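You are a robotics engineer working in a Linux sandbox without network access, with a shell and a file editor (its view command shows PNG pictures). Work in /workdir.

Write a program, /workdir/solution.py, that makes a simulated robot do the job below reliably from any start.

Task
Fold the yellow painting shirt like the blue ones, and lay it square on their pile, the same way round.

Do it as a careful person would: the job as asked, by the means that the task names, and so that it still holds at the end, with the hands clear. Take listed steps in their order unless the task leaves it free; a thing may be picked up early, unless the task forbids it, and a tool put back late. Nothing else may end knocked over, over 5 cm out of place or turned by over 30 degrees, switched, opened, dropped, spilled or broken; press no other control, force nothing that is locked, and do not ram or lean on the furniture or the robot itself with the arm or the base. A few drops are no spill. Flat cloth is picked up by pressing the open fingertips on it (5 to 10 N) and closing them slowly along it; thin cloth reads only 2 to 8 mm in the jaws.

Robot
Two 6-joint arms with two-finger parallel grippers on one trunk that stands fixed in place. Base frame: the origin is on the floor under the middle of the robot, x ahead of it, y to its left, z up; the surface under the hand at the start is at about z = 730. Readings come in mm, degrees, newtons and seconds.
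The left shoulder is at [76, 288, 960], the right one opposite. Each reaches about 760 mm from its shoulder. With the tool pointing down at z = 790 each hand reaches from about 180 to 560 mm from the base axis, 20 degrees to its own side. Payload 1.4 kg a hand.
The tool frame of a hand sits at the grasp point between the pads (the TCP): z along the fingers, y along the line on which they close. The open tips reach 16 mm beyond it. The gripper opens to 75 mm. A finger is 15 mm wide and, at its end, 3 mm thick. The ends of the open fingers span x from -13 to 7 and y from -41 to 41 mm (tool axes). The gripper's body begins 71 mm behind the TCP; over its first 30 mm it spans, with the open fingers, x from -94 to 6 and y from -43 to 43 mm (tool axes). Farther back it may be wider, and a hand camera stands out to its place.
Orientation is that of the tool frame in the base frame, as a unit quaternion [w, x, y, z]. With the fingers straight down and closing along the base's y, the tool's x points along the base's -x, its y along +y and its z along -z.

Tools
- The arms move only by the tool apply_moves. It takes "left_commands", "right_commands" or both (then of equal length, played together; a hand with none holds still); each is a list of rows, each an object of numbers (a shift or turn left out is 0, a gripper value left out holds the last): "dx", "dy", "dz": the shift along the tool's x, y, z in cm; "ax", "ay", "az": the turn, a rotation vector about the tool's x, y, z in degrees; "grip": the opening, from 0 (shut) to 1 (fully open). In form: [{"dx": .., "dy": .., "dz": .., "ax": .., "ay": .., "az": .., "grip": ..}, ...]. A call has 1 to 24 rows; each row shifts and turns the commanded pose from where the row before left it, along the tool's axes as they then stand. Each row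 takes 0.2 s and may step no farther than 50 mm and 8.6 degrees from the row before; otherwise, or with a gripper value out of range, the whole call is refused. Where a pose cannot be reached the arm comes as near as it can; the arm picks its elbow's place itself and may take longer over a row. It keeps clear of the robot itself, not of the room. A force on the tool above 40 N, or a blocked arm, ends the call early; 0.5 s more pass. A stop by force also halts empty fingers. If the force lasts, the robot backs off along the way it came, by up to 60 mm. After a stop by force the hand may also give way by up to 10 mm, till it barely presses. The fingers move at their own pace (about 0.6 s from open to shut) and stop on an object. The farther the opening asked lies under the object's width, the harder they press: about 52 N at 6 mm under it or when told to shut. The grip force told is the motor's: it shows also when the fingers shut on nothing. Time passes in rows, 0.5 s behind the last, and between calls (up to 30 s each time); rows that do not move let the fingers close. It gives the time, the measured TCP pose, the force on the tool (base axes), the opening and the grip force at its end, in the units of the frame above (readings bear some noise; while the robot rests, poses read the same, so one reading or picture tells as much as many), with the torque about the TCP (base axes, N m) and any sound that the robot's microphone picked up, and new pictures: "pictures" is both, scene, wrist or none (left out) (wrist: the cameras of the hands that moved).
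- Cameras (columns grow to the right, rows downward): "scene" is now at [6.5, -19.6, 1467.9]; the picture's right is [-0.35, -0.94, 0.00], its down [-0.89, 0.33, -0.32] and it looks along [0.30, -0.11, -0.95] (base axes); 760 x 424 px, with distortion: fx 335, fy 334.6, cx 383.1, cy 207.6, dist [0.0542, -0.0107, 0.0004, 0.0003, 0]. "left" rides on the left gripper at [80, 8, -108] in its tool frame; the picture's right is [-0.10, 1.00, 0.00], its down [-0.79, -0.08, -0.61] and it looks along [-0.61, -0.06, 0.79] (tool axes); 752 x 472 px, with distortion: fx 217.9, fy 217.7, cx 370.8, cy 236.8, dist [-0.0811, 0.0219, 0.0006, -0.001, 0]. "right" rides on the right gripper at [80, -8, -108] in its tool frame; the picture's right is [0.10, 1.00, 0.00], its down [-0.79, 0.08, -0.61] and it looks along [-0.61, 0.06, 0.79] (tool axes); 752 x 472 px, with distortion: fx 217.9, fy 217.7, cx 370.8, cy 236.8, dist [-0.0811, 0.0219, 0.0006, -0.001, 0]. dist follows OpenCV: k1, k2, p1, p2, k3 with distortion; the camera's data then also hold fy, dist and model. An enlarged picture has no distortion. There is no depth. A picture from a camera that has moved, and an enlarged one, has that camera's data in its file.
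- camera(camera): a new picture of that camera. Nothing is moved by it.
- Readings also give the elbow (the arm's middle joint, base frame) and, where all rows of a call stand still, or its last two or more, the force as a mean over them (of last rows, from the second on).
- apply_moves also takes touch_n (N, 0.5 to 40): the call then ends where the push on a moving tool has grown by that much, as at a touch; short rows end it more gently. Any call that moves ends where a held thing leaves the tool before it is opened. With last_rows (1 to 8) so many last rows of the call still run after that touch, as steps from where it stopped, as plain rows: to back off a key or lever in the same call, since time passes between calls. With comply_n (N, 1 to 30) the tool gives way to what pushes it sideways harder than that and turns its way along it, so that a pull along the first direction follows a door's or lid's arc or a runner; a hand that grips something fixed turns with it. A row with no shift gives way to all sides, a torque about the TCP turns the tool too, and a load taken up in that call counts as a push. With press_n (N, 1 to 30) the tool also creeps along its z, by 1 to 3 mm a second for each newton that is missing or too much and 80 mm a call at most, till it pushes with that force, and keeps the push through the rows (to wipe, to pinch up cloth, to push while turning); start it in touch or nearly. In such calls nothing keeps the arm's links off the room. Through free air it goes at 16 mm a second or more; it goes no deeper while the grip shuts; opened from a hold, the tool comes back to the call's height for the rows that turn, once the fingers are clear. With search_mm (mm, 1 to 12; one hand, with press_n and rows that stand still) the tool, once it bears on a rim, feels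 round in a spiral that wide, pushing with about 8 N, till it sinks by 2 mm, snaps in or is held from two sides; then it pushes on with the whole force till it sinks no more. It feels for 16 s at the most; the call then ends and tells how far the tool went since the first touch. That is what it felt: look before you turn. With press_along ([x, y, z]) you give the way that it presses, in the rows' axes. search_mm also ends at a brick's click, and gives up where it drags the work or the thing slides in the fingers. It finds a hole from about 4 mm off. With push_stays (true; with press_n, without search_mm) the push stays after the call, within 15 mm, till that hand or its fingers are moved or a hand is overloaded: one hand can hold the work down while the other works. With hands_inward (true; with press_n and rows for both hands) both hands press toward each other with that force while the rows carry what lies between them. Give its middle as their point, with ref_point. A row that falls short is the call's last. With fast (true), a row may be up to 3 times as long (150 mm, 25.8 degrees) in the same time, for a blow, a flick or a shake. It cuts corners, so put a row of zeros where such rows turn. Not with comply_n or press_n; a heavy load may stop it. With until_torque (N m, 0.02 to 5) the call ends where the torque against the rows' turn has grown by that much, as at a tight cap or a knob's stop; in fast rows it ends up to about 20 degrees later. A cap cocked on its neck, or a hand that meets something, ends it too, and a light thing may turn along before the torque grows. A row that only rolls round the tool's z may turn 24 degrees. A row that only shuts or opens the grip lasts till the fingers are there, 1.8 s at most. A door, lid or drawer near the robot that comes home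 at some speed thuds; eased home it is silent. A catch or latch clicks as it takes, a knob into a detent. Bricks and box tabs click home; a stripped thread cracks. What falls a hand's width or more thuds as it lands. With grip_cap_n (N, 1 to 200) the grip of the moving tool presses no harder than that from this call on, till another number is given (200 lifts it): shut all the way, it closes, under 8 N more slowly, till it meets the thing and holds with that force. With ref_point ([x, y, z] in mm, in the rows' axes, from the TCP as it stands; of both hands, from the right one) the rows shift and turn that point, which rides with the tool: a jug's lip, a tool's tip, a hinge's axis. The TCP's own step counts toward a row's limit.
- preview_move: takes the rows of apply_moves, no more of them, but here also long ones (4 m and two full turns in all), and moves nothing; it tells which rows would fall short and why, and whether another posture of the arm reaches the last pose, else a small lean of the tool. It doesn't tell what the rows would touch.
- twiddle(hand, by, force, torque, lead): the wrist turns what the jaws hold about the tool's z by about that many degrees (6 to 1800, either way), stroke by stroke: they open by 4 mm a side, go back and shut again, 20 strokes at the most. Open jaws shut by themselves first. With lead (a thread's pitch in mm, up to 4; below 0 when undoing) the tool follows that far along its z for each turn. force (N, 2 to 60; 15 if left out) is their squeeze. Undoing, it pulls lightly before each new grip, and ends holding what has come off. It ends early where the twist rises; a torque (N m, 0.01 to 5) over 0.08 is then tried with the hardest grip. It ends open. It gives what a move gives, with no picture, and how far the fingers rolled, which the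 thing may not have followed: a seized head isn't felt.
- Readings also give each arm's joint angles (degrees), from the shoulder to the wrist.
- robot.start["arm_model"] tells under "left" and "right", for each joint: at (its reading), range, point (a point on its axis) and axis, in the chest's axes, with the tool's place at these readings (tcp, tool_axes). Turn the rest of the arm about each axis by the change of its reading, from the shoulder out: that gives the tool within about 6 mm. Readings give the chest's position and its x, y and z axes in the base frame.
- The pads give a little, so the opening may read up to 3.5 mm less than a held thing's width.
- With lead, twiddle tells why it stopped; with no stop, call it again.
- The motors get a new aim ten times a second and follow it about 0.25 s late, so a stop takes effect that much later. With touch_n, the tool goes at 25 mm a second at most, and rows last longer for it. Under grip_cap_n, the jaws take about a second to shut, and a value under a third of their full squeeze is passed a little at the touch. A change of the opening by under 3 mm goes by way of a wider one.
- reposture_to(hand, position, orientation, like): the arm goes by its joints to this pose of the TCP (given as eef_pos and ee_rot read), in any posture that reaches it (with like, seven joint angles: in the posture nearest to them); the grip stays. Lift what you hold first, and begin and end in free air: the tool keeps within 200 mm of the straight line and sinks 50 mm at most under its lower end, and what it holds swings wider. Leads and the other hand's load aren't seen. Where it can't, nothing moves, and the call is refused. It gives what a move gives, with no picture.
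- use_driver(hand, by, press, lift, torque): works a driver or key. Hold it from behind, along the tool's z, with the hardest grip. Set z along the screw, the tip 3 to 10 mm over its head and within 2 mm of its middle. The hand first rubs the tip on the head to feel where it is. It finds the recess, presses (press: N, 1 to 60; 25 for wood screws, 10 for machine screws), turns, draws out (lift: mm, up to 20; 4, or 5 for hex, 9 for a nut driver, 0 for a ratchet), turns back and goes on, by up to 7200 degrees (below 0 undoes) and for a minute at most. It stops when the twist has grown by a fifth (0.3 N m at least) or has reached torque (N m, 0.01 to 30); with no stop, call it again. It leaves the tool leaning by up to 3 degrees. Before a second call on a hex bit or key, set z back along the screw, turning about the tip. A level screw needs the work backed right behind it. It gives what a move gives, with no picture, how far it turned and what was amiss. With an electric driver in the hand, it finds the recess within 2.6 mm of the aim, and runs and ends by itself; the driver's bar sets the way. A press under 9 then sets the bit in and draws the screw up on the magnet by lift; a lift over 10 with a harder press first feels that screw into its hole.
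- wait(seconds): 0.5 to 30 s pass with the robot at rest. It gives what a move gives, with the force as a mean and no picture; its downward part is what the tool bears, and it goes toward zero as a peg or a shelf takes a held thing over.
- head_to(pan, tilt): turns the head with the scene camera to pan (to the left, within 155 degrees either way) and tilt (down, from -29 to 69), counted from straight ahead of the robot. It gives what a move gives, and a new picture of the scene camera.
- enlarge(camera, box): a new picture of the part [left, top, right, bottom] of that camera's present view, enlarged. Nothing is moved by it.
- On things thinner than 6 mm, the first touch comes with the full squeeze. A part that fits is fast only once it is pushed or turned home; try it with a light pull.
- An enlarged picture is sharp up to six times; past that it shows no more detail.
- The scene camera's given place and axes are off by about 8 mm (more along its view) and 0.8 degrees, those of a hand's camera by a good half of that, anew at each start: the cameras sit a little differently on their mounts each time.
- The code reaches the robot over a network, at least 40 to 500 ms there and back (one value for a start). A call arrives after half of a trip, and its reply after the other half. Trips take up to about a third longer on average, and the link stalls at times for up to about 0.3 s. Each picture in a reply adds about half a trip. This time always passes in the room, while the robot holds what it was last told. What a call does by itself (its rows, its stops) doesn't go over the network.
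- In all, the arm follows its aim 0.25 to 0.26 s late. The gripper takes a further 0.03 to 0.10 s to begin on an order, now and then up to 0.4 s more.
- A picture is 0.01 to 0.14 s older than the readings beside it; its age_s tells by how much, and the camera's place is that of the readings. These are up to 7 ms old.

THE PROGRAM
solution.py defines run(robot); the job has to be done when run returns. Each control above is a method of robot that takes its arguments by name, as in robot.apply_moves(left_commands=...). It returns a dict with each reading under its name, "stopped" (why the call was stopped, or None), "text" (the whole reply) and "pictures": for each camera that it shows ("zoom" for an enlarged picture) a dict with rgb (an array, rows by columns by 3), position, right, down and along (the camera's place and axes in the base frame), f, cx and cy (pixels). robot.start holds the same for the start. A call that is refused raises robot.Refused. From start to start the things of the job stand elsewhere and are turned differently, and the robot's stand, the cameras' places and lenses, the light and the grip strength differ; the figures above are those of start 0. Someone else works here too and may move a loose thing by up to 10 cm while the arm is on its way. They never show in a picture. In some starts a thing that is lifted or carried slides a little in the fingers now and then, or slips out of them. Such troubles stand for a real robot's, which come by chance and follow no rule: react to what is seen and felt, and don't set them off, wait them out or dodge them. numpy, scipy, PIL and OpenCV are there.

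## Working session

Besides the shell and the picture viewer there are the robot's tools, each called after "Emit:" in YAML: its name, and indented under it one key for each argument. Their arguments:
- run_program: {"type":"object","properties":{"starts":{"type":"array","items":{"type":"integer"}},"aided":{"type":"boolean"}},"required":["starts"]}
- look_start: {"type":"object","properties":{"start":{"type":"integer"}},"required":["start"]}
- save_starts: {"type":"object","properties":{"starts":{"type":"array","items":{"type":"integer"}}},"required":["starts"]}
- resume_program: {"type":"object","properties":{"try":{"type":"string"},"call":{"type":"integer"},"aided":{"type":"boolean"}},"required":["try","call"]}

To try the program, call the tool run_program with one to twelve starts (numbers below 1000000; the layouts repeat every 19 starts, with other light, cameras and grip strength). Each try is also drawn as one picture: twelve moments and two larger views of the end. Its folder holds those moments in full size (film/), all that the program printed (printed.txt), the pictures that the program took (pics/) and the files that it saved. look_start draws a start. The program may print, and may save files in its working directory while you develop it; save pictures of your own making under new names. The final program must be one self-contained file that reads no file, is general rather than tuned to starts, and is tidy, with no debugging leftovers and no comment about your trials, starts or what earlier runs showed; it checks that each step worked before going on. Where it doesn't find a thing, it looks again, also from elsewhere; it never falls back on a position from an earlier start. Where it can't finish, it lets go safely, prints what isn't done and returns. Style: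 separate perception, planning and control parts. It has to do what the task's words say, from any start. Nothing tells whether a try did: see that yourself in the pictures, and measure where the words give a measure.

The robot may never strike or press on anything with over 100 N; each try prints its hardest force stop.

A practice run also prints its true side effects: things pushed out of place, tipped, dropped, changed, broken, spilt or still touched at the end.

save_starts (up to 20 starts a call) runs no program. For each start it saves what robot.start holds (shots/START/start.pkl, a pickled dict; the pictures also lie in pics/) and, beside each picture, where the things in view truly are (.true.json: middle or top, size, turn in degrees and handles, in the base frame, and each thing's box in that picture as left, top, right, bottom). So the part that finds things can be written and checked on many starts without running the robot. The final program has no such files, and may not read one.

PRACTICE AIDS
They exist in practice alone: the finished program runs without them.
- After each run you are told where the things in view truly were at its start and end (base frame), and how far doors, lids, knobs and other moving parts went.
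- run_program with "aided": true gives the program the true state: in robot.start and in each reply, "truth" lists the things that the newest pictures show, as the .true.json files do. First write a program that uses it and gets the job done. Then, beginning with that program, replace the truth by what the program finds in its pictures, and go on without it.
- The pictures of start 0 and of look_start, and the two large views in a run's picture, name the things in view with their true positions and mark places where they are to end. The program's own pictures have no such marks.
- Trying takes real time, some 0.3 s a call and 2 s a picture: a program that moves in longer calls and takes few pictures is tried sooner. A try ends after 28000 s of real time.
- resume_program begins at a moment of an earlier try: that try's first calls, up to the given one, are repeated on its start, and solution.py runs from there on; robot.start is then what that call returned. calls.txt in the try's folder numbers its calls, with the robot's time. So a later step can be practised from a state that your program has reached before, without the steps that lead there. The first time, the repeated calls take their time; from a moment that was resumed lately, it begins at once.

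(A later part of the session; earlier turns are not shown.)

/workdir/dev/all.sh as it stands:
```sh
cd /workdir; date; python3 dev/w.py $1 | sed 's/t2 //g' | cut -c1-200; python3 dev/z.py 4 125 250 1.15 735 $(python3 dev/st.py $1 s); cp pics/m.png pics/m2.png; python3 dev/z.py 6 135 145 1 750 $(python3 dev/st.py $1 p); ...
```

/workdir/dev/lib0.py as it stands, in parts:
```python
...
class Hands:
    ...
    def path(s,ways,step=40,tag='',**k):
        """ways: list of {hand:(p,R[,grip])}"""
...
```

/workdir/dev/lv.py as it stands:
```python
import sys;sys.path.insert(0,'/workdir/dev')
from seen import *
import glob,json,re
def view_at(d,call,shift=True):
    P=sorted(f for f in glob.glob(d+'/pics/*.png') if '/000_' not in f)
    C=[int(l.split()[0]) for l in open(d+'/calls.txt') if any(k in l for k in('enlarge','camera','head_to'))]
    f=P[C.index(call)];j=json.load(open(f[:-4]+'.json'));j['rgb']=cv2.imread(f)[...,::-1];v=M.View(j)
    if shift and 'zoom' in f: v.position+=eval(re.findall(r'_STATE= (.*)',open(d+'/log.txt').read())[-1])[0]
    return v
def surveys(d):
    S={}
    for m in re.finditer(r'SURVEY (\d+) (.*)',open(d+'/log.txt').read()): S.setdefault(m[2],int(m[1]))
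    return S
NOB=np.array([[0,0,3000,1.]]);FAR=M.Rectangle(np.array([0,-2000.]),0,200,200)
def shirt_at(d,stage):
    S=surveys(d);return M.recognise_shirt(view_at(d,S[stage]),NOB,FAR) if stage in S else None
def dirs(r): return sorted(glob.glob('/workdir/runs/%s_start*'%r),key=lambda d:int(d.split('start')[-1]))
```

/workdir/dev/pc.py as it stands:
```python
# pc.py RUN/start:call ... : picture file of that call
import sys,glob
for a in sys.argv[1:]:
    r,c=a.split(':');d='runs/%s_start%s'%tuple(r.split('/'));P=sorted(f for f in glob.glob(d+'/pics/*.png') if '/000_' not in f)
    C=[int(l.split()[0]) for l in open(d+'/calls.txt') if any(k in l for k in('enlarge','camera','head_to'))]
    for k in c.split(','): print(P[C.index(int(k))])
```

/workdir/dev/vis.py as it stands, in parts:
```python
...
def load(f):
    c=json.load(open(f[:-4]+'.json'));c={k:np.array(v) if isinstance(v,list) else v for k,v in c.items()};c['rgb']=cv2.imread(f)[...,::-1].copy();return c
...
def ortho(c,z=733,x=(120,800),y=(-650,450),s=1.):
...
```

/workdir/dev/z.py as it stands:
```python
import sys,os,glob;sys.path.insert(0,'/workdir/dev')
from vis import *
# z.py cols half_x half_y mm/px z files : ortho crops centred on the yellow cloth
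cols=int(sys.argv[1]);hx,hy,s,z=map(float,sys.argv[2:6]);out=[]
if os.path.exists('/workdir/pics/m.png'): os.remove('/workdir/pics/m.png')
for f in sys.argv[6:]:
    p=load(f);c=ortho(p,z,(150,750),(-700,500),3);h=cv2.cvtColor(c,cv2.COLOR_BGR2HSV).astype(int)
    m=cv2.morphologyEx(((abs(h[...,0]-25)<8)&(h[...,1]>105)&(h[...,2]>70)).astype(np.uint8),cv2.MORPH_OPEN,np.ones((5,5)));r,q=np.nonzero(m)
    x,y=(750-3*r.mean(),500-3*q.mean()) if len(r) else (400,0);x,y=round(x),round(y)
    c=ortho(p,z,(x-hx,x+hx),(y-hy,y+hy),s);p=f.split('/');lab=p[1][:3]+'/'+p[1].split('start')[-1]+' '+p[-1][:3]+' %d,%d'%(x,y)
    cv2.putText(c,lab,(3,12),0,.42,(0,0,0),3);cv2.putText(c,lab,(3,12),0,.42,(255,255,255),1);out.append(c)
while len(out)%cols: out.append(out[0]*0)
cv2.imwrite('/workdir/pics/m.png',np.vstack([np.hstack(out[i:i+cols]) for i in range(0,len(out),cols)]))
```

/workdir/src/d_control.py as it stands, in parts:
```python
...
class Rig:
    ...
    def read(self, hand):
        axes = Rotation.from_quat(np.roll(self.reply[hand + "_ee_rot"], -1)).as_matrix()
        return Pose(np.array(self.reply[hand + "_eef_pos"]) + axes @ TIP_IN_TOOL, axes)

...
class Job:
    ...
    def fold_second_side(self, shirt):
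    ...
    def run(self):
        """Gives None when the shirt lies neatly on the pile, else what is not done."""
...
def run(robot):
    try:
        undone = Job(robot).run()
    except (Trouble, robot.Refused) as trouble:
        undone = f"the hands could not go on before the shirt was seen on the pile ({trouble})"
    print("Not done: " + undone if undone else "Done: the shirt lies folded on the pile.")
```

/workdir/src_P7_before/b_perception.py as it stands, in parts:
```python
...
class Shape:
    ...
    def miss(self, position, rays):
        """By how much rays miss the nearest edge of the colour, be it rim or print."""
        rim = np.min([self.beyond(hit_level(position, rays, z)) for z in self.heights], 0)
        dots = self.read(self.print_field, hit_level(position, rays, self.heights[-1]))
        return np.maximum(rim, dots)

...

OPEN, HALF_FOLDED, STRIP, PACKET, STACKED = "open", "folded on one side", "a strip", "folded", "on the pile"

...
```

Emit:
run_program:
  starts: [1995,1996,1997,1998,1999,2000,2001,2002,2003,2004,2005,2006]

```text
start 1995: the program ran to its end; ended at 196 s after 88 calls; force stops 0; side effects: none; picture: runs/036_start1995/film.png
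truly, at the start (base frame, mm): yellow painting shirt middle [406.0, -83.0, 732.0], its own corners (two of the hem, then the upper outer ends) [[167.0, 73.0, 732.0], [182.0, -260.0, 732.0], [532.0, -330.0, 733.0], [509.0, 174.0, 733.0]], the middle of its top edge [609.0, -74.0, 732.0], 100% lying open; folded painting shirt middle [308.0, -483.0, 761.0], turned -89.0 degrees; folded painting shirt middle [306.0, -480.0, 740.0], turned -91.0 degrees
truly, at the end (base frame, mm): yellow painting shirt middle [293.0, -478.0, 783.0], its own corners (two of the hem, then the upper outer ends) [[359.0, -448.0, 781.0], [363.0, -488.0, 782.0], [350.0, -433.0, 786.0], [327.0, -491.0, 778.0]], the middle of its top edge [415.0, -488.0, 773.0], 29% lying open; folded painting shirt middle [307.0, -483.0, 761.0], turned -89.0 degrees; folded painting shirt middle [306.0, -480.0, 740.0], turned -91.0 degrees
Done: the shirt lies folded on the pile.

start 1996: the program ran to its end; ended at 185 s after 82 calls; force stops 0; side effects: none; picture: runs/036_start1996/film.png
truly, at the start (base frame, mm): yellow painting shirt middle [416.0, 80.0, 732.0], its own corners (two of the hem, then the upper outer ends) [[196.0, 262.0, 732.0], [174.0, -70.0, 732.0], [514.0, -179.0, 733.0], [547.0, 324.0, 733.0]], the middle of its top edge [619.0, 67.0, 732.0], 100% lying open; folded painting shirt middle [308.0, -383.0, 761.0], turned -89.0 degrees; folded painting shirt middle [306.0, -380.0, 740.0], turned -91.0 degrees
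truly, at the end (base frame, mm): yellow painting shirt middle [299.0, -385.0, 784.0], its own corners (two of the hem, then the upper outer ends) [[384.0, -376.0, 781.0], [340.0, -398.0, 779.0], [346.0, -337.0, 786.0], [330.0, -403.0, 779.0]], the middle of its top edge [410.0, -386.0, 773.0], 27% lying open; folded painting shirt middle [308.0, -383.0, 761.0], turned -89.0 degrees; folded painting shirt middle [306.0, -380.0, 740.0], turned -91.0 degrees
Done: the shirt lies folded on the pile.

start 1997: the program ran to its end; ended at 184 s after 87 calls; force stops 0; side effects: none; picture: runs/036_start1997/film.png
truly, at the start (base frame, mm): yellow painting shirt middle [470.0, -23.0, 732.0], its own corners (two of the hem, then the upper outer ends) [[263.0, 173.0, 732.0], [218.0, -156.0, 732.0], [549.0, -289.0, 733.0], [618.0, 211.0, 733.0]], the middle of its top edge [671.0, -51.0, 732.0], 100% lying open; folded painting shirt middle [358.0, -483.0, 761.0], turned -89.0 degrees; folded painting shirt middle [356.0, -480.0, 740.0], turned -91.0 degrees
truly, at the end (base frame, mm): yellow painting shirt middle [346.0, -484.0, 783.0], its own corners (two of the hem, then the upper outer ends) [[418.0, -457.0, 780.0], [411.0, -507.0, 786.0], [401.0, -436.0, 786.0], [381.0, -511.0, 780.0]], the middle of its top edge [466.0, -494.0, 773.0], 29% lying open; door lever middle [39.0, 501.0, 1021.0], turned to -0.0 degrees (shut 0.0, open 40.0); folded painting shirt middle [358.0, -483.0, 761.0], turned -89.0 degrees; folded painting shirt middle [356.0, -480.0, 740.0], turned -91.0 degrees
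truly, parts that move: door lever turns from 0 (shut) to 40 (open) degrees: -0 at the start, -0 to -0 on the way, -0 at the end
Done: the shirt lies folded on the pile.

start 1998: the program ran to its end; ended at 177 s after 81 calls; force stops 0; side effects: none; picture: runs/036_start1998/film.png
truly, at the start (base frame, mm): yellow painting shirt middle [490.0, 10.0, 732.0], its own corners (two of the hem, then the upper outer ends) [[261.0, 180.0, 732.0], [256.0, -153.0, 732.0], [601.0, -244.0, 733.0], [608.0, 260.0, 733.0]], the middle of its top edge [693.0, 7.0, 732.0], 100% lying open; folded painting shirt middle [358.0, -483.0, 761.0], turned -89.0 degrees; folded painting shirt middle [356.0, -480.0, 740.0], turned -91.0 degrees
truly, at the end (base frame, mm): yellow painting shirt middle [340.0, -475.0, 784.0], its own corners (two of the hem, then the upper outer ends) [[416.0, -450.0, 781.0], [424.0, -488.0, 781.0], [392.0, -433.0, 789.0], [315.0, -424.0, 782.0]], the middle of its top edge [461.0, -487.0, 773.0], 29% lying open; folded painting shirt middle [357.0, -483.0, 761.0], turned -89.0 degrees; folded painting shirt middle [356.0, -480.0, 740.0], turned -91.0 degrees
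truly, parts that move: door lever turns from 0 (shut) to 40 (open) degrees: -0 at the start, -0 to -0 on the way, -0 at the end
Done: the shirt lies folded on the pile.

start 1999: the program ran to its end; ended at 189 s after 86 calls; force stops 0; side effects: none; picture: runs/036_start1999/film.png
truly, at the start (base frame, mm): yellow painting shirt middle [440.0, 7.0, 732.0], its own corners (two of the hem, then the upper outer ends) [[201.0, 162.0, 732.0], [217.0, -170.0, 732.0], [567.0, -239.0, 732.0], [542.0, 265.0, 733.0]], the middle of its top edge [643.0, 17.0, 732.0], 100% lying open; folded painting shirt middle [308.0, -483.0, 761.0], turned -89.0 degrees; folded painting shirt middle [306.0, -480.0, 740.0], turned -91.0 degrees
truly, at the end (base frame, mm): yellow painting shirt middle [296.0, -480.0, 784.0], its own corners (two of the hem, then the upper outer ends) [[376.0, -444.0, 782.0], [381.0, -485.0, 784.0], [351.0, -449.0, 792.0], [262.0, -456.0, 782.0]], the middle of its top edge [417.0, -493.0, 773.0], 29% lying open; folded painting shirt middle [307.0, -484.0, 761.0], turned -89.0 degrees; folded painting shirt middle [306.0, -480.0, 740.0], turned -91.0 degrees; door lever middle [-11.0, 501.0, 1021.0], turned to -0.0 degrees (shut 0.0, open 40.0)
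truly, parts that move: door lever turns from 0 (shut) to 40 (open) degrees: -0 at the start, -0 to -0 on the way, -0 at the end
Done: the shirt lies folded on the pile.

start 2000: the program ran to its end; ended at 184 s after 87 calls; force stops 0; side effects: none; picture: runs/036_start2000/film.png
truly, at the start (base frame, mm): yellow painting shirt middle [488.0, 107.0, 732.0], its own corners (two of the hem, then the upper outer ends) [[242.0, 251.0, 732.0], [274.0, -80.0, 732.0], [626.0, -133.0, 733.0], [578.0, 369.0, 733.0]], the middle of its top edge [690.0, 127.0, 732.0], 100% lying open; folded painting shirt middle [408.0, -383.0, 761.0], turned -89.0 degrees; folded painting shirt middle [406.0, -380.0, 740.0], turned -91.0 degrees; door lever middle [89.0, 601.0, 1021.0], turned to -0.0 degrees (shut 0.0, open 40.0)
truly, at the end (base frame, mm): yellow painting shirt middle [393.0, -380.0, 784.0], its own corners (two of the hem, then the upper outer ends) [[471.0, -314.0, 783.0], [480.0, -401.0, 781.0], [431.0, -332.0, 799.0], [388.0, -358.0, 776.0]], the middle of its top edge [504.0, -372.0, 773.0], 28% lying open; folded painting shirt middle [408.0, -383.0, 761.0], turned -89.0 degrees; folded painting shirt middle [406.0, -380.0, 740.0], turned -91.0 degrees
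truly, parts that move: door lever turns from 0 (shut) to 40 (open) degrees: -0 at the start, -0 to -0 on the way, -0 at the end
Done: the shirt lies folded on the pile.

start 2001: the program ran to its end; ended at 186 s after 87 calls; force stops 0; side effects: none; picture: runs/036_start2001/film.png
truly, at the start (base frame, mm): yellow painting shirt middle [428.0, -54.0, 732.0], its own corners (two of the hem, then the upper outer ends) [[220.0, 141.0, 732.0], [177.0, -189.0, 732.0], [509.0, -319.0, 733.0], [574.0, 181.0, 733.0]], the middle of its top edge [629.0, -80.0, 732.0], 100% lying open; folded painting shirt middle [308.0, -483.0, 761.0], turned -89.0 degrees; folded painting shirt middle [306.0, -480.0, 740.0], turned -91.0 degrees
truly, at the end (base frame, mm): yellow painting shirt middle [301.0, -484.0, 784.0], its own corners (two of the hem, then the upper outer ends) [[362.0, -463.0, 779.0], [367.0, -509.0, 781.0], [355.0, -436.0, 787.0], [342.0, -512.0, 781.0]], the middle of its top edge [426.0, -477.0, 773.0], 30% lying open; folded painting shirt middle [308.0, -483.0, 761.0], turned -89.0 degrees; folded painting shirt middle [306.0, -480.0, 740.0], turned -91.0 degrees; door lever middle [-11.0, 501.0, 1021.0], turned to -0.0 degrees (shut 0.0, open 40.0)
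truly, parts that move: door lever turns from 0 (shut) to 40 (open) degrees: -0 at the start, -0 to -0 on the way, -0 at the end
Done: the shirt lies folded on the pile.

start 2002: the program ran to its end; ended at 189 s after 87 calls; force stops 0; side effects: none; picture: runs/036_start2002/film.png
truly, at the start (base frame, mm): yellow painting shirt middle [420.0, 84.0, 732.0], its own corners (two of the hem, then the upper outer ends) [[179.0, 237.0, 732.0], [199.0, -96.0, 732.0], [549.0, -161.0, 733.0], [520.0, 343.0, 733.0]], the middle of its top edge [623.0, 96.0, 732.0], 100% lying open; folded painting shirt middle [358.0, -383.0, 761.0], turned -89.0 degrees; folded painting shirt middle [356.0, -380.0, 740.0], turned -91.0 degrees
truly, at the end (base frame, mm): yellow painting shirt middle [348.0, -382.0, 784.0], its own corners (two of the hem, then the upper outer ends) [[425.0, -373.0, 781.0], [426.0, -419.0, 781.0], [402.0, -341.0, 789.0], [376.0, -409.0, 780.0]], the middle of its top edge [466.0, -387.0, 773.0], 29% lying open; folded painting shirt middle [357.0, -384.0, 761.0], turned -89.0 degrees; folded painting shirt middle [356.0, -380.0, 740.0], turned -91.0 degrees
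truly, parts that move: door lever turns from 0 (shut) to 40 (open) degrees: -0 at the start, -0 to -0 on the way, -0 at the end
Done: the shirt lies folded on the pile.

start 2003: the program ran to its end; ended at 202 s after 93 calls; force stops 0; side effects: none; picture: runs/036_start2003/film.png
truly, at the start (base frame, mm): yellow painting shirt middle [461.0, 57.0, 732.0], its own corners (two of the hem, then the upper outer ends) [[225.0, 217.0, 732.0], [235.0, -116.0, 732.0], [583.0, -192.0, 733.0], [568.0, 312.0, 733.0]], the middle of its top edge [664.0, 63.0, 732.0], 100% lying open; folded painting shirt middle [358.0, -383.0, 761.0], turned -89.0 degrees; folded painting shirt middle [356.0, -380.0, 740.0], turned -91.0 degrees
truly, at the end (base frame, mm): yellow painting shirt middle [339.0, -379.0, 784.0], its own corners (two of the hem, then the upper outer ends) [[402.0, -339.0, 781.0], [406.0, -402.0, 783.0], [386.0, -325.0, 792.0], [361.0, -397.0, 779.0]], the middle of its top edge [459.0, -375.0, 773.0], 29% lying open; folded painting shirt middle [358.0, -383.0, 761.0], turned -89.0 degrees; folded painting shirt middle [356.0, -380.0, 740.0], turned -91.0 degrees
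truly, parts that move: door lever turns from 0 (shut) to 40 (open) degrees: -0 at the start, -0 to -0 on the way, -0 at the end
Done: the shirt lies folded on the pile.

start 2004: the program ran to its end; ended at 182 s after 80 calls; force stops 0; side effects: none; picture: runs/036_start2004/film.png
truly, at the start (base frame, mm): yellow painting shirt middle [418.0, 93.0, 732.0], its own corners (two of the hem, then the upper outer ends) [[198.0, 274.0, 732.0], [177.0, -58.0, 732.0], [517.0, -166.0, 733.0], [548.0, 338.0, 733.0]], the middle of its top edge [621.0, 81.0, 732.0], 100% lying open; folded painting shirt middle [308.0, -383.0, 761.0], turned -89.0 degrees; folded painting shirt middle [306.0, -380.0, 740.0], turned -91.0 degrees
truly, at the end (base frame, mm): yellow painting shirt middle [287.0, -386.0, 785.0], its own corners (two of the hem, then the upper outer ends) [[366.0, -361.0, 782.0], [367.0, -391.0, 781.0], [333.0, -337.0, 790.0], [314.0, -399.0, 778.0]], the middle of its top edge [399.0, -364.0, 773.0], 27% lying open; folded painting shirt middle [308.0, -383.0, 761.0], turned -89.0 degrees; folded painting shirt middle [306.0, -380.0, 740.0], turned -91.0 degrees; door lever middle [-11.0, 601.0, 1021.0], turned to -0.0 degrees (shut 0.0, open 40.0)
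truly, parts that move: door lever turns from 0 (shut) to 40 (open) degrees: -0 at the start, -0 to -0 on the way, -0 at the end
Done: the shirt lies folded on the pile.

start 2005: the program ran to its end; ended at 183 s after 87 calls; force stops 0; side effects: none; picture: runs/036_start2005/film.png
truly, at the start (base frame, mm): yellow painting shirt middle [447.0, 97.0, 732.0], its own corners (two of the hem, then the upper outer ends) [[247.0, 300.0, 732.0], [191.0, -29.0, 732.0], [518.0, -171.0, 733.0], [602.0, 326.0, 733.0]], the middle of its top edge [647.0, 63.0, 732.0], 100% lying open; folded painting shirt middle [358.0, -333.0, 761.0], turned -89.0 degrees; folded painting shirt middle [356.0, -330.0, 740.0], turned -91.0 degrees
truly, at the end (base frame, mm): yellow painting shirt middle [340.0, -326.0, 784.0], its own corners (two of the hem, then the upper outer ends) [[398.0, -294.0, 780.0], [413.0, -327.0, 780.0], [391.0, -270.0, 789.0], [358.0, -318.0, 777.0]], the middle of its top edge [463.0, -326.0, 773.0], 28% lying open; folded painting shirt middle [357.0, -335.0, 761.0], turned -90.0 degrees; folded painting shirt middle [356.0, -330.0, 740.0], turned -91.0 degrees
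truly, parts that move: door lever turns from 0 (shut) to 40 (open) degrees: -0 at the start, -0 to -0 on the way, -0 at the end
Done: the shirt lies folded on the pile.

start 2006: the program ran to its end; ended at 205 s after 81 calls; force stops 0; side effects: none; picture: runs/036_start2006/film.png
truly, at the start (base frame, mm): yellow painting shirt middle [443.0, 35.0, 732.0], its own corners (two of the hem, then the upper outer ends) [[226.0, 220.0, 732.0], [199.0, -112.0, 732.0], [537.0, -225.0, 733.0], [578.0, 278.0, 733.0]], the middle of its top edge [645.0, 19.0, 732.0], 100% lying open; folded painting shirt middle [358.0, -383.0, 761.0], turned -89.0 degrees; folded painting shirt middle [356.0, -380.0, 740.0], turned -91.0 degrees
truly, at the end (base frame, mm): yellow painting shirt middle [344.0, -386.0, 784.0], its own corners (two of the hem, then the upper outer ends) [[420.0, -373.0, 780.0], [411.0, -420.0, 782.0], [400.0, -337.0, 787.0], [370.0, -405.0, 785.0]], the middle of its top edge [458.0, -379.0, 776.0], 28% lying open; folded painting shirt middle [358.0, -383.0, 761.0], turned -89.0 degrees; folded painting shirt middle [356.0, -380.0, 740.0], turned -91.0 degrees
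Done: the shirt lies folded on the pile.
```

```bash
cd /workdir && python3 dev/judge.py 036
```

```text
1995 pile 213x185 shirt 217x186 full [236. 196.] turn +1 worst corner 5 out 5 collar 14
1996 pile 213x188 shirt 203x183 full [218. 190.] turn -2 worst corner 15 out 3 collar 10
1997 pile 214x189 shirt 218x187 full [232. 198.] turn -2 worst corner 11 out 7 collar 10
1998 pile 213x188 shirt 209x192 full [233. 206.] turn +3 worst corner 12 out 9 collar 14
1999 pile 216x192 shirt 211x204 full [227. 217.] turn -1 worst corner 12 out 8 collar 12
2000 pile 211x185 shirt 201x192 full [226. 199.] turn +6 worst corner 15 out 3 collar 20
2001 pile 213x188 shirt 219x186 full [235. 195.] turn +5 worst corner 23 out 4 collar 12
2002 pile 212x187 shirt 208x183 full [223. 190.] turn -3 worst corner 16 out 4 collar 11
2003 pile 211x184 shirt 215x187 full [231. 194.] turn +4 worst corner 9 out 3 collar 12
2004 pile 213x187 shirt 200x180 full [223. 193.] turn +7 worst corner 23 out 10 collar 11
2005 pile 211x186 shirt 216x183 full [234. 192.] turn +4 worst corner 10 out 5 collar 11
2006 pile 214x189 shirt 212x182 full [230. 189.] turn +1 worst corner 12 out 4 collar 13
```

View /workdir/pics/m.png

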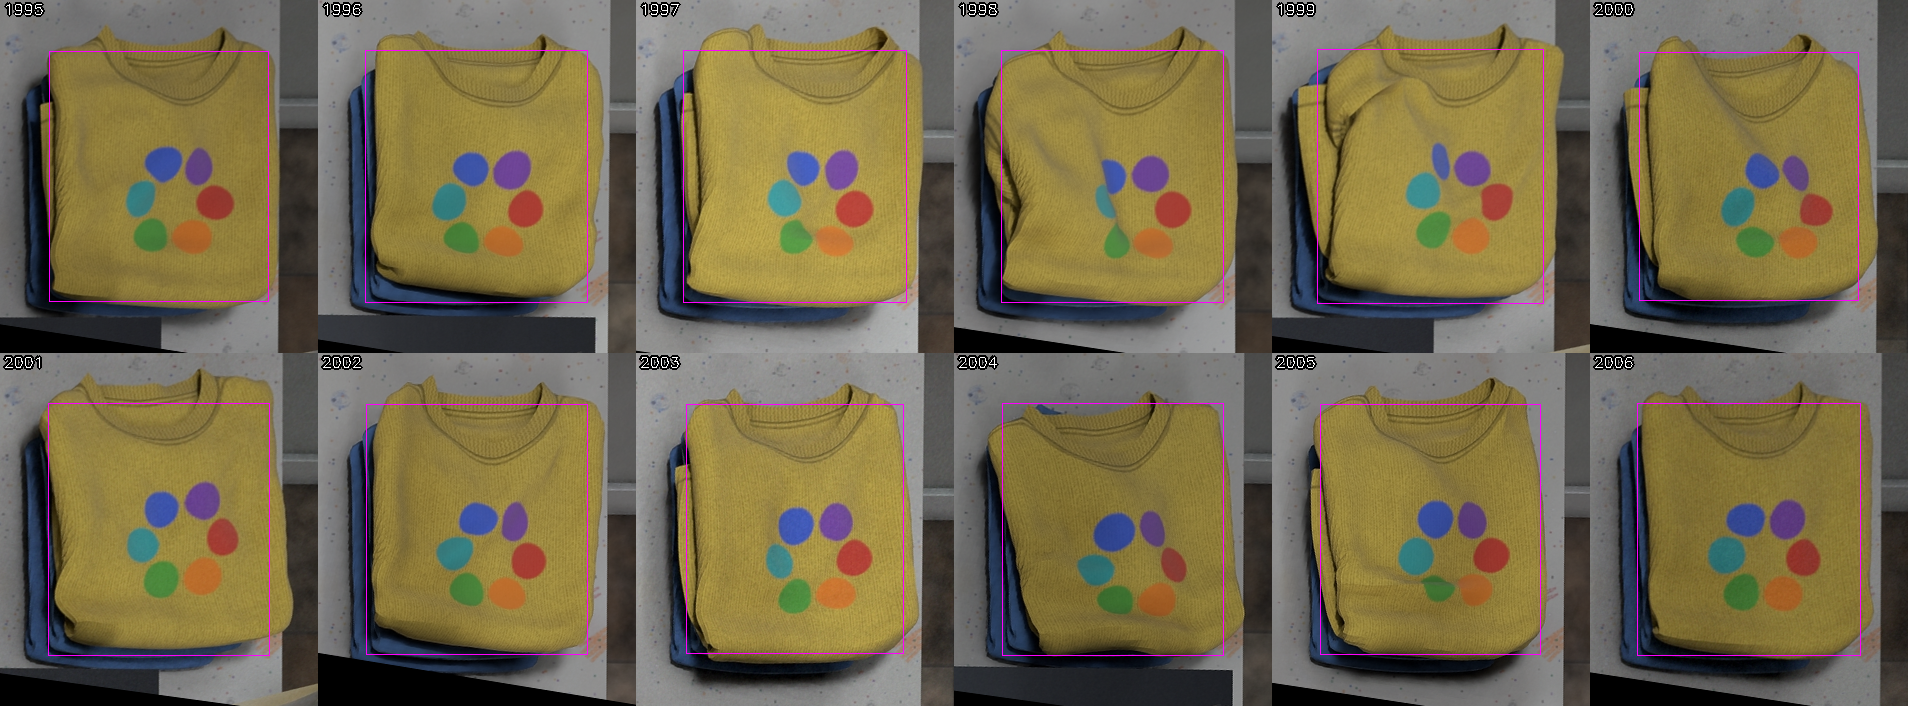

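```bash
cd /workdir && for s in 1998 1999 2002; do ls runs/036_start$s/pics/*.png | xargs -n1 basename | tr '\n' ' '; echo; done; cat dev/hv.py | head -40; cat dev/held.py; ls runs/036_start1998/film
```

```text
000_left.png 000_right.png 000_scene.png 002_scene.png 003_zoom.png 004_zoom.png 005_zoom.png 008_left.png 009_right.png 012_zoom.png 013_zoom.png 016_left.png 017_right.png 032_zoom.png 033_zoom.png 036_left.png 037_right.png 046_left.png 053_zoom.png 054_zoom.png 057_left.png 058_right.png 067_left.png 075_zoom.png 076_zoom.png 077_zoom.png 078_zoom.png 081_left.png 082_right.png 089_zoom.png 094_zoom.png 101_zoom.png 102_zoom.png 
000_left.png 000_right.png 000_scene.png 002_scene.png 003_zoom.png 004_zoom.png 005_zoom.png 008_left.png 009_right.png 012_zoom.png 013_zoom.png 016_left.png 017_right.png 032_zoom.png 033_zoom.png 036_left.png 037_right.png 046_left.png 053_zoom.png 054_zoom.png 057_left.png 058_right.png 074_left.png 081_zoom.png 082_zoom.png 083_zoom.png 084_zoom.png 087_left.png 088_right.png 095_zoom.png 100_zoom.png 107_zoom.png 108_zoom.png 
000_left.png 000_right.png 000_scene.png 002_scene.png 003_zoom.png 004_zoom.png 005_zoom.png 008_left.png 009_right.png 012_zoom.png 013_zoom.png 016_left.png 017_right.png 032_zoom.png 033_zoom.png 036_left.png 037_right.png 046_left.png 054_zoom.png 055_zoom.png 058_left.png 059_right.png 075_left.png 082_zoom.png 083_zoom.png 084_zoom.png 085_zoom.png 088_left.png 089_right.png 096_zoom.png 101_zoom.png 108_zoom.png 109_zoom.png 
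from lv import *
def hand_view(d,call,hand):
    v=view_at(d,call);s=1 if hand=='left' else -1
    C=np.array([[-.1*s,1,0],[-.79,-.08*s,-.61],[-.61,-.06*s,.79]]);u,_,w=np.linalg.svd(C);C=u@w
    axes=v.axes.T@C;tcp=v.position-axes@[80,8*s,-108];read=M.Pose(tcp+axes@M.TIP_IN_TOOL,axes)
    st=eval(re.findall(r'_STATE= (.*)',open(d+'/log.txt').read())[-1])[1][s<0];e=M.HandError(hand);e.causes,e.camera=map(np.array,st)
    v.position=v.position+axes@e.camera;g=e.as_true(read);t=g.axes@axes.T
    v.position,v.axes=g.tip+t@(v.position-read.tip),v.axes@t.T
    return v,g
def held(d,k,hand): return int(re.findall(r'HELD (\d+)',open(d+'/log.txt').read())[k-1])-(hand=='left')
def ortho(v,frame,z,al,ac,s=1.):
    A,B=np.meshgrid(np.arange(*al,s),np.arange(ac[1],ac[0],-s));P=frame.to_base(np.c_[A.ravel(),B.ravel()]);P=np.c_[P,np.full(len(P),z)]
    uv=v.pixels(P).astype(np.float32);uv[(P-v.position)@v.axes[2]<.35*np.linalg.norm(P-v.position,axis=1)]=-9;uv=uv.reshape(*A.shape,2)
    return cv2.remap(v.rgb,uv[...,0],uv[...,1],cv2.INTER_LINEAR)[...,::-1].copy()
def sheet(out,cols):
    while len(out)%cols: out.append(out[0]*0)
    cv2.imwrite('/workdir/pics/m.png',np.vstack([np.hstack(out[i:i+cols]) for i in range(0,len(out),cols)]))
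# held.py RUN hold(1-4) l|r starts
import sys,re,subprocess
r,k,h=sys.argv[1:4]
for s in sys.argv[4:]:
    n=int(re.findall(r'HELD (\d+)',open(f'runs/{r}_start{s}/log.txt').read())[int(k)-1])
    sys.stdout.flush();subprocess.run(['python3','dev/pc.py',f'{r}/{s}:{n-(h=="l")}'])
00_0s.png
01_13s.png
02_29s.png
03_45s.png
04_62s.png
05_77s.png
06_96s.png
07_109s.png
08_124s.png
09_142s.png
10_158s.png
11_177s.png
```

```bash
cd /workdir && cat > dev/t13.py <<'E'
# t13.py run/start ... : strip, left camera in mid cross fold, packet
import sys,glob,subprocess,cv2,numpy as np
rows=[]
for a in sys.argv[1:]:
    r,s=a.split('/');d=f'runs/{r}_start{s}/pics/';P=sorted(glob.glob(d+'*.png'));Z=[p for p in P if 'zoom' in p]
    st,pk=Z[8],Z[10];L=[p for p in P if 'left' in p and st<p<pk][1]
    subprocess.run(['python3','dev/z.py','1','125','250','1','735',st]);A=cv2.imread('pics/m.png')[:,200:]
    subprocess.run(['python3','dev/z.py','1','125','135','1','750',pk]);C=cv2.imread('pics/m.png')
    B=cv2.resize(cv2.imread(L),(398,250),interpolation=cv2.INTER_AREA);cv2.putText(B,a,(3,14),0,.5,(0,0,255),2)
    rows.append(np.hstack([A,B,C]))
while len(rows)%2: rows.append(rows[0]*0)
cv2.imwrite('pics/m.png',np.vstack([np.hstack(rows[i:i+2]) for i in range(0,len(rows),2)]))
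E
python3 dev/t13.py 036/1998 036/2002 036/1999 036/1995 031/1002 036/2001 031/1001 036/2006 031/1009 036/2004; grep -c . runs/036_start1998/calls.txt; sed -n 55,66p runs/036_start1998/calls.txt
```

```text
81
55 121.8 s apply_moves
56 124.3 s apply_moves
57 133.0 s apply_moves
58 133.1 s enlarge
59 133.3 s enlarge
60 133.6 s enlarge
61 133.7 s enlarge
62 141.6 s apply_moves
63 141.7 s camera
64 142.6 s camera
65 144.5 s apply_moves
66 145.9 s apply_moves
```

View /workdir/pics/m.png

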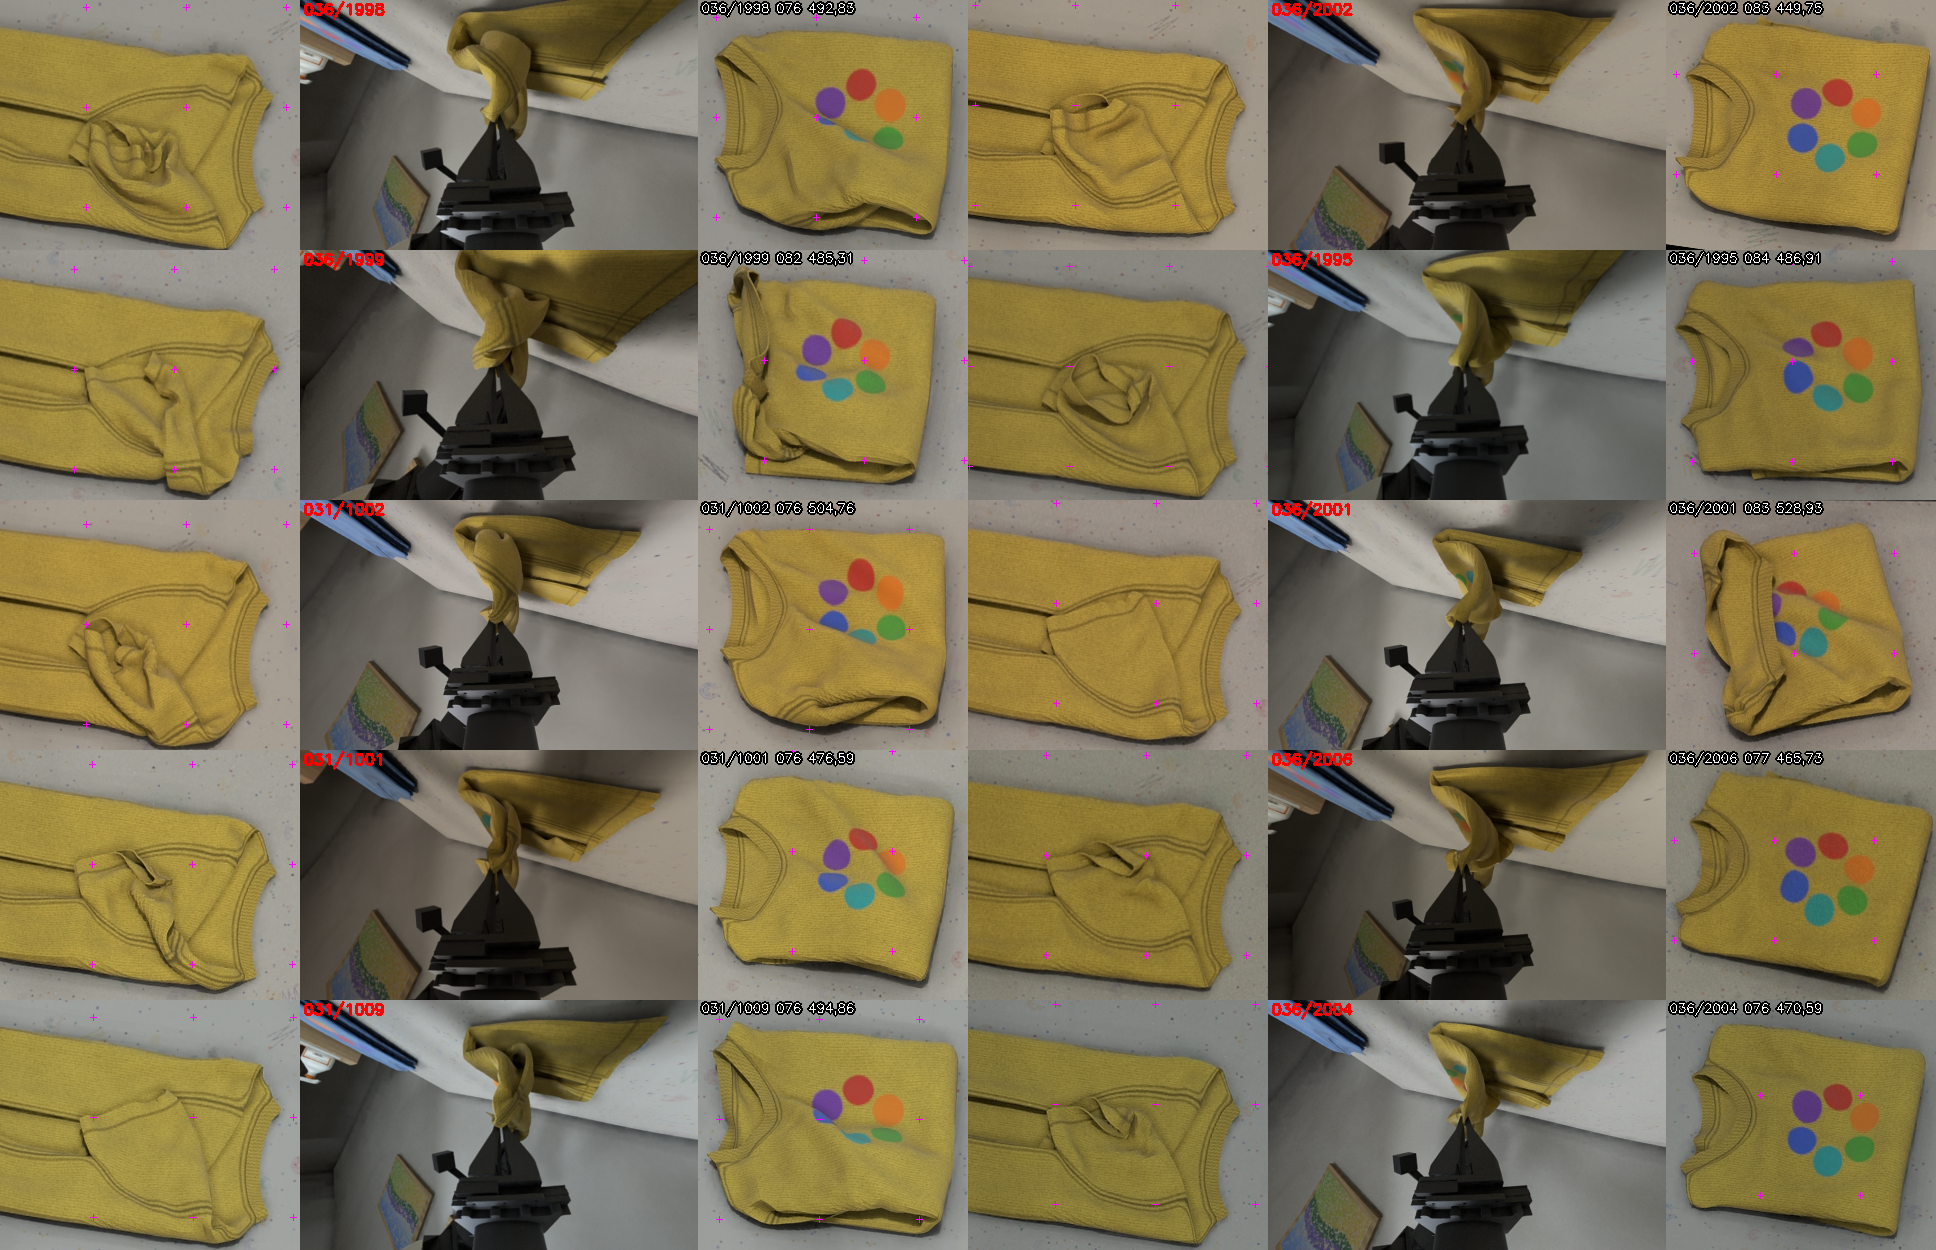

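```bash
cd /workdir && cat > dev/t14.py <<'E'
# t14.py cols run[/start] ... : collar end after the first and the second fold
import sys,glob,subprocess,cv2,numpy as np
sys.path.insert(0,'dev')
from vis import *
rows=[];cols=int(sys.argv[1])
for a in sys.argv[2:]:
  r,_,s=a.partition('/')
  for d in sorted(glob.glob(f'runs/{r}_start{s or "*"}')):
    P=sorted(glob.glob(d+'/pics/*.png'));Z=[p for p in P if 'zoom' in p]
    A=np.hstack([ortho(load(Z[k]),735,(200,650),(-230,40),1.7) for k in (6,8)]);cv2.putText(A,d.split('start')[-1],(3,14),0,.5,(0,0,255),2);rows.append(A)
while len(rows)%cols: rows.append(rows[0]*0)
cv2.imwrite('pics/m.png',np.vstack([np.hstack(rows[i:i+cols]) for i in range(0,len(rows),cols)]))
E
python3 dev/t14.py 6 031 036
```

```text
(no output)
```

View /workdir/pics/m.png

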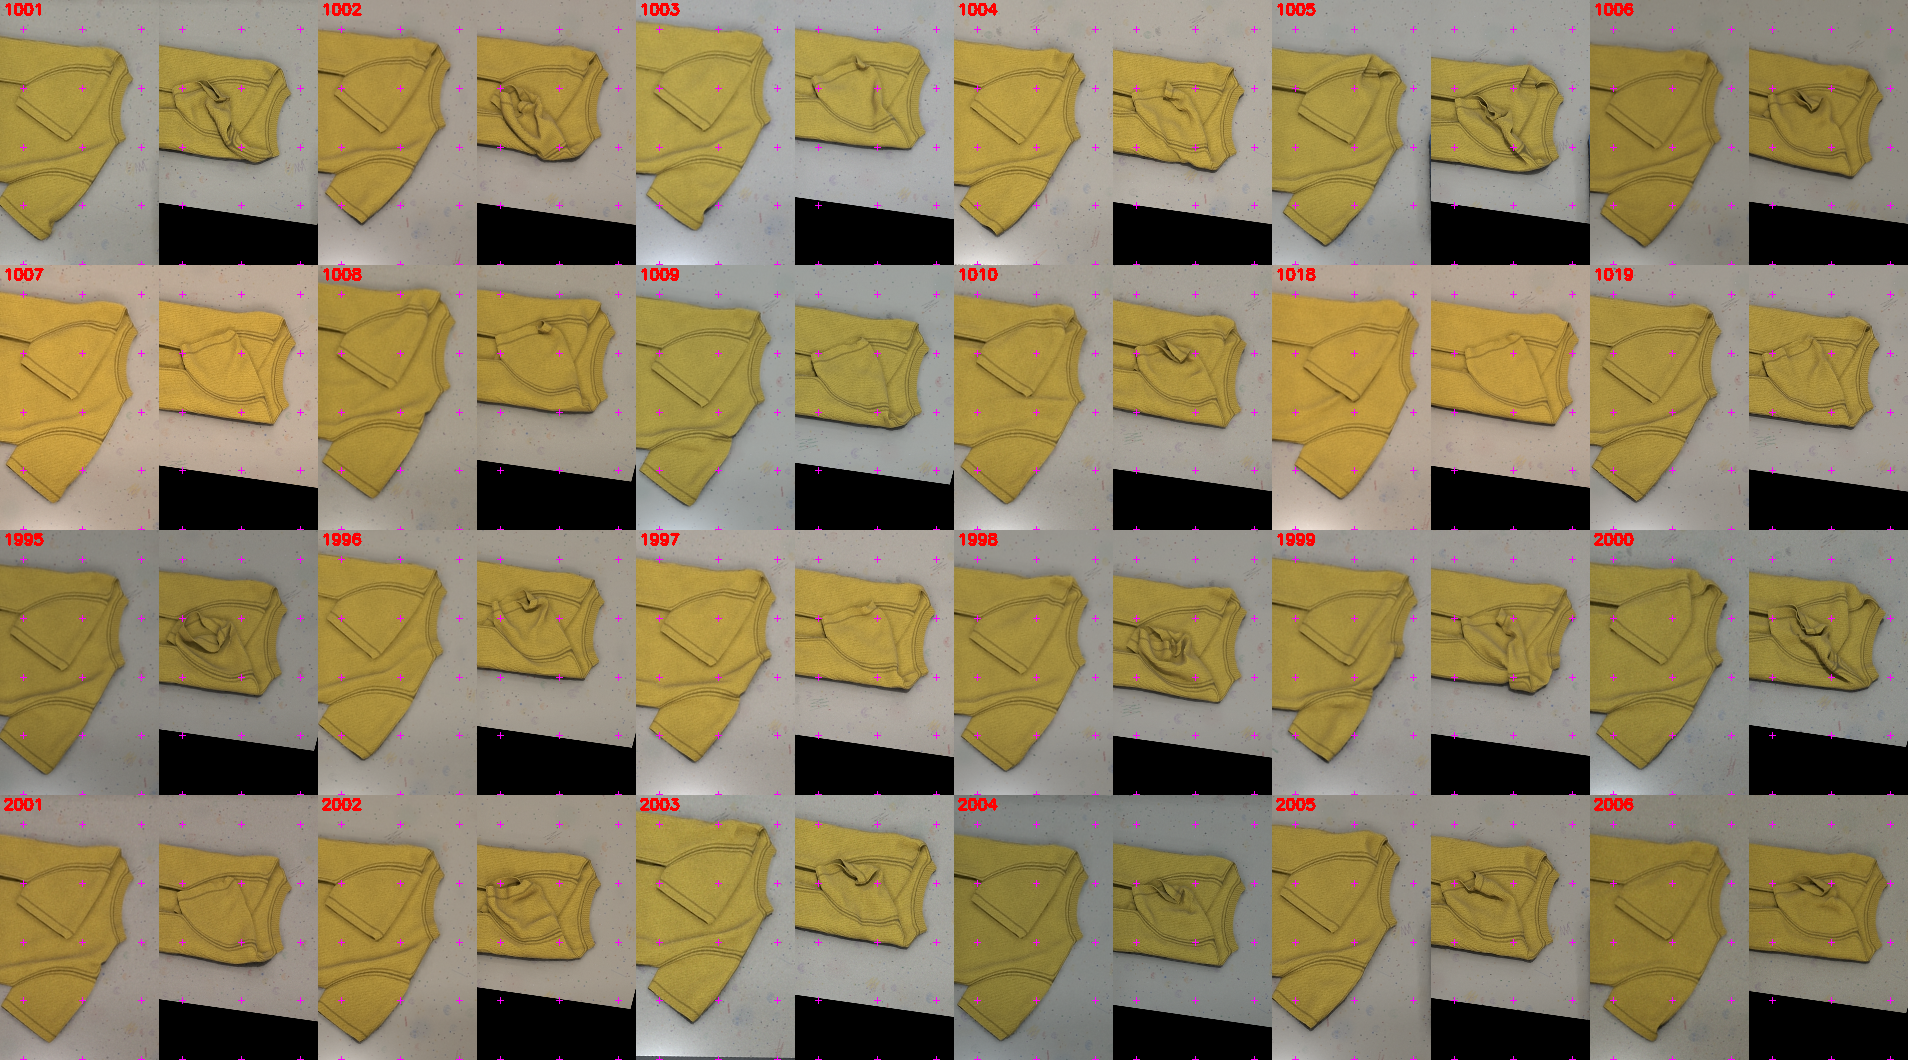

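```bash
cd /workdir && cat > dev/t15.py <<'E'
# t15.py cols run[/start] ... : (dev runs) the sleeve before release, from both hands, and after
import sys,glob,re,cv2,numpy as np
sys.path.insert(0,'dev')
from vis import *
rows=[];cols=int(sys.argv[1])
for a in sys.argv[2:]:
  r,_,s=a.partition('/')
  for d in sorted(glob.glob(f'runs/{r}_start{s or "*"}')):
    P=sorted(glob.glob(d+'/pics/*.png'));Z=[p for p in P if 'zoom' in p];B=[p for p in P if Z[6]<p<Z[7]]
    L=[p for p in B if 'left' in p][-1];R=[p for p in B if 'right' in p][-1]
    t=open(d+'/log.txt').read();w=re.findall(r'carry/fold_second_side.*\| r .* w([\d.]+)',t)[0]
    t=t[t.index('folded on one side'):];miss=re.search(r'miss \[.*?\] (\[.*?\])',t)[1]
    A=np.hstack([cv2.imread(R)[170:340,285:455],ortho(load(Z[8]),735,(375,596),(-210,10),1.3)[:170]])
    cv2.putText(A,d.split('start')[-1]+' w'+w+' '+' '.join('%d'%float(x) for x in miss[1:-1].split()),(3,14),0,.5,(0,0,255),2);rows.append(A)
while len(rows)%cols: rows.append(rows[0]*0)
cv2.imwrite('pics/m.png',np.vstack([np.hstack(rows[i:i+cols]) for i in range(0,len(rows),cols)]))
E
python3 dev/t15.py 6 028 029 030 032
```

```text
(no output)
```

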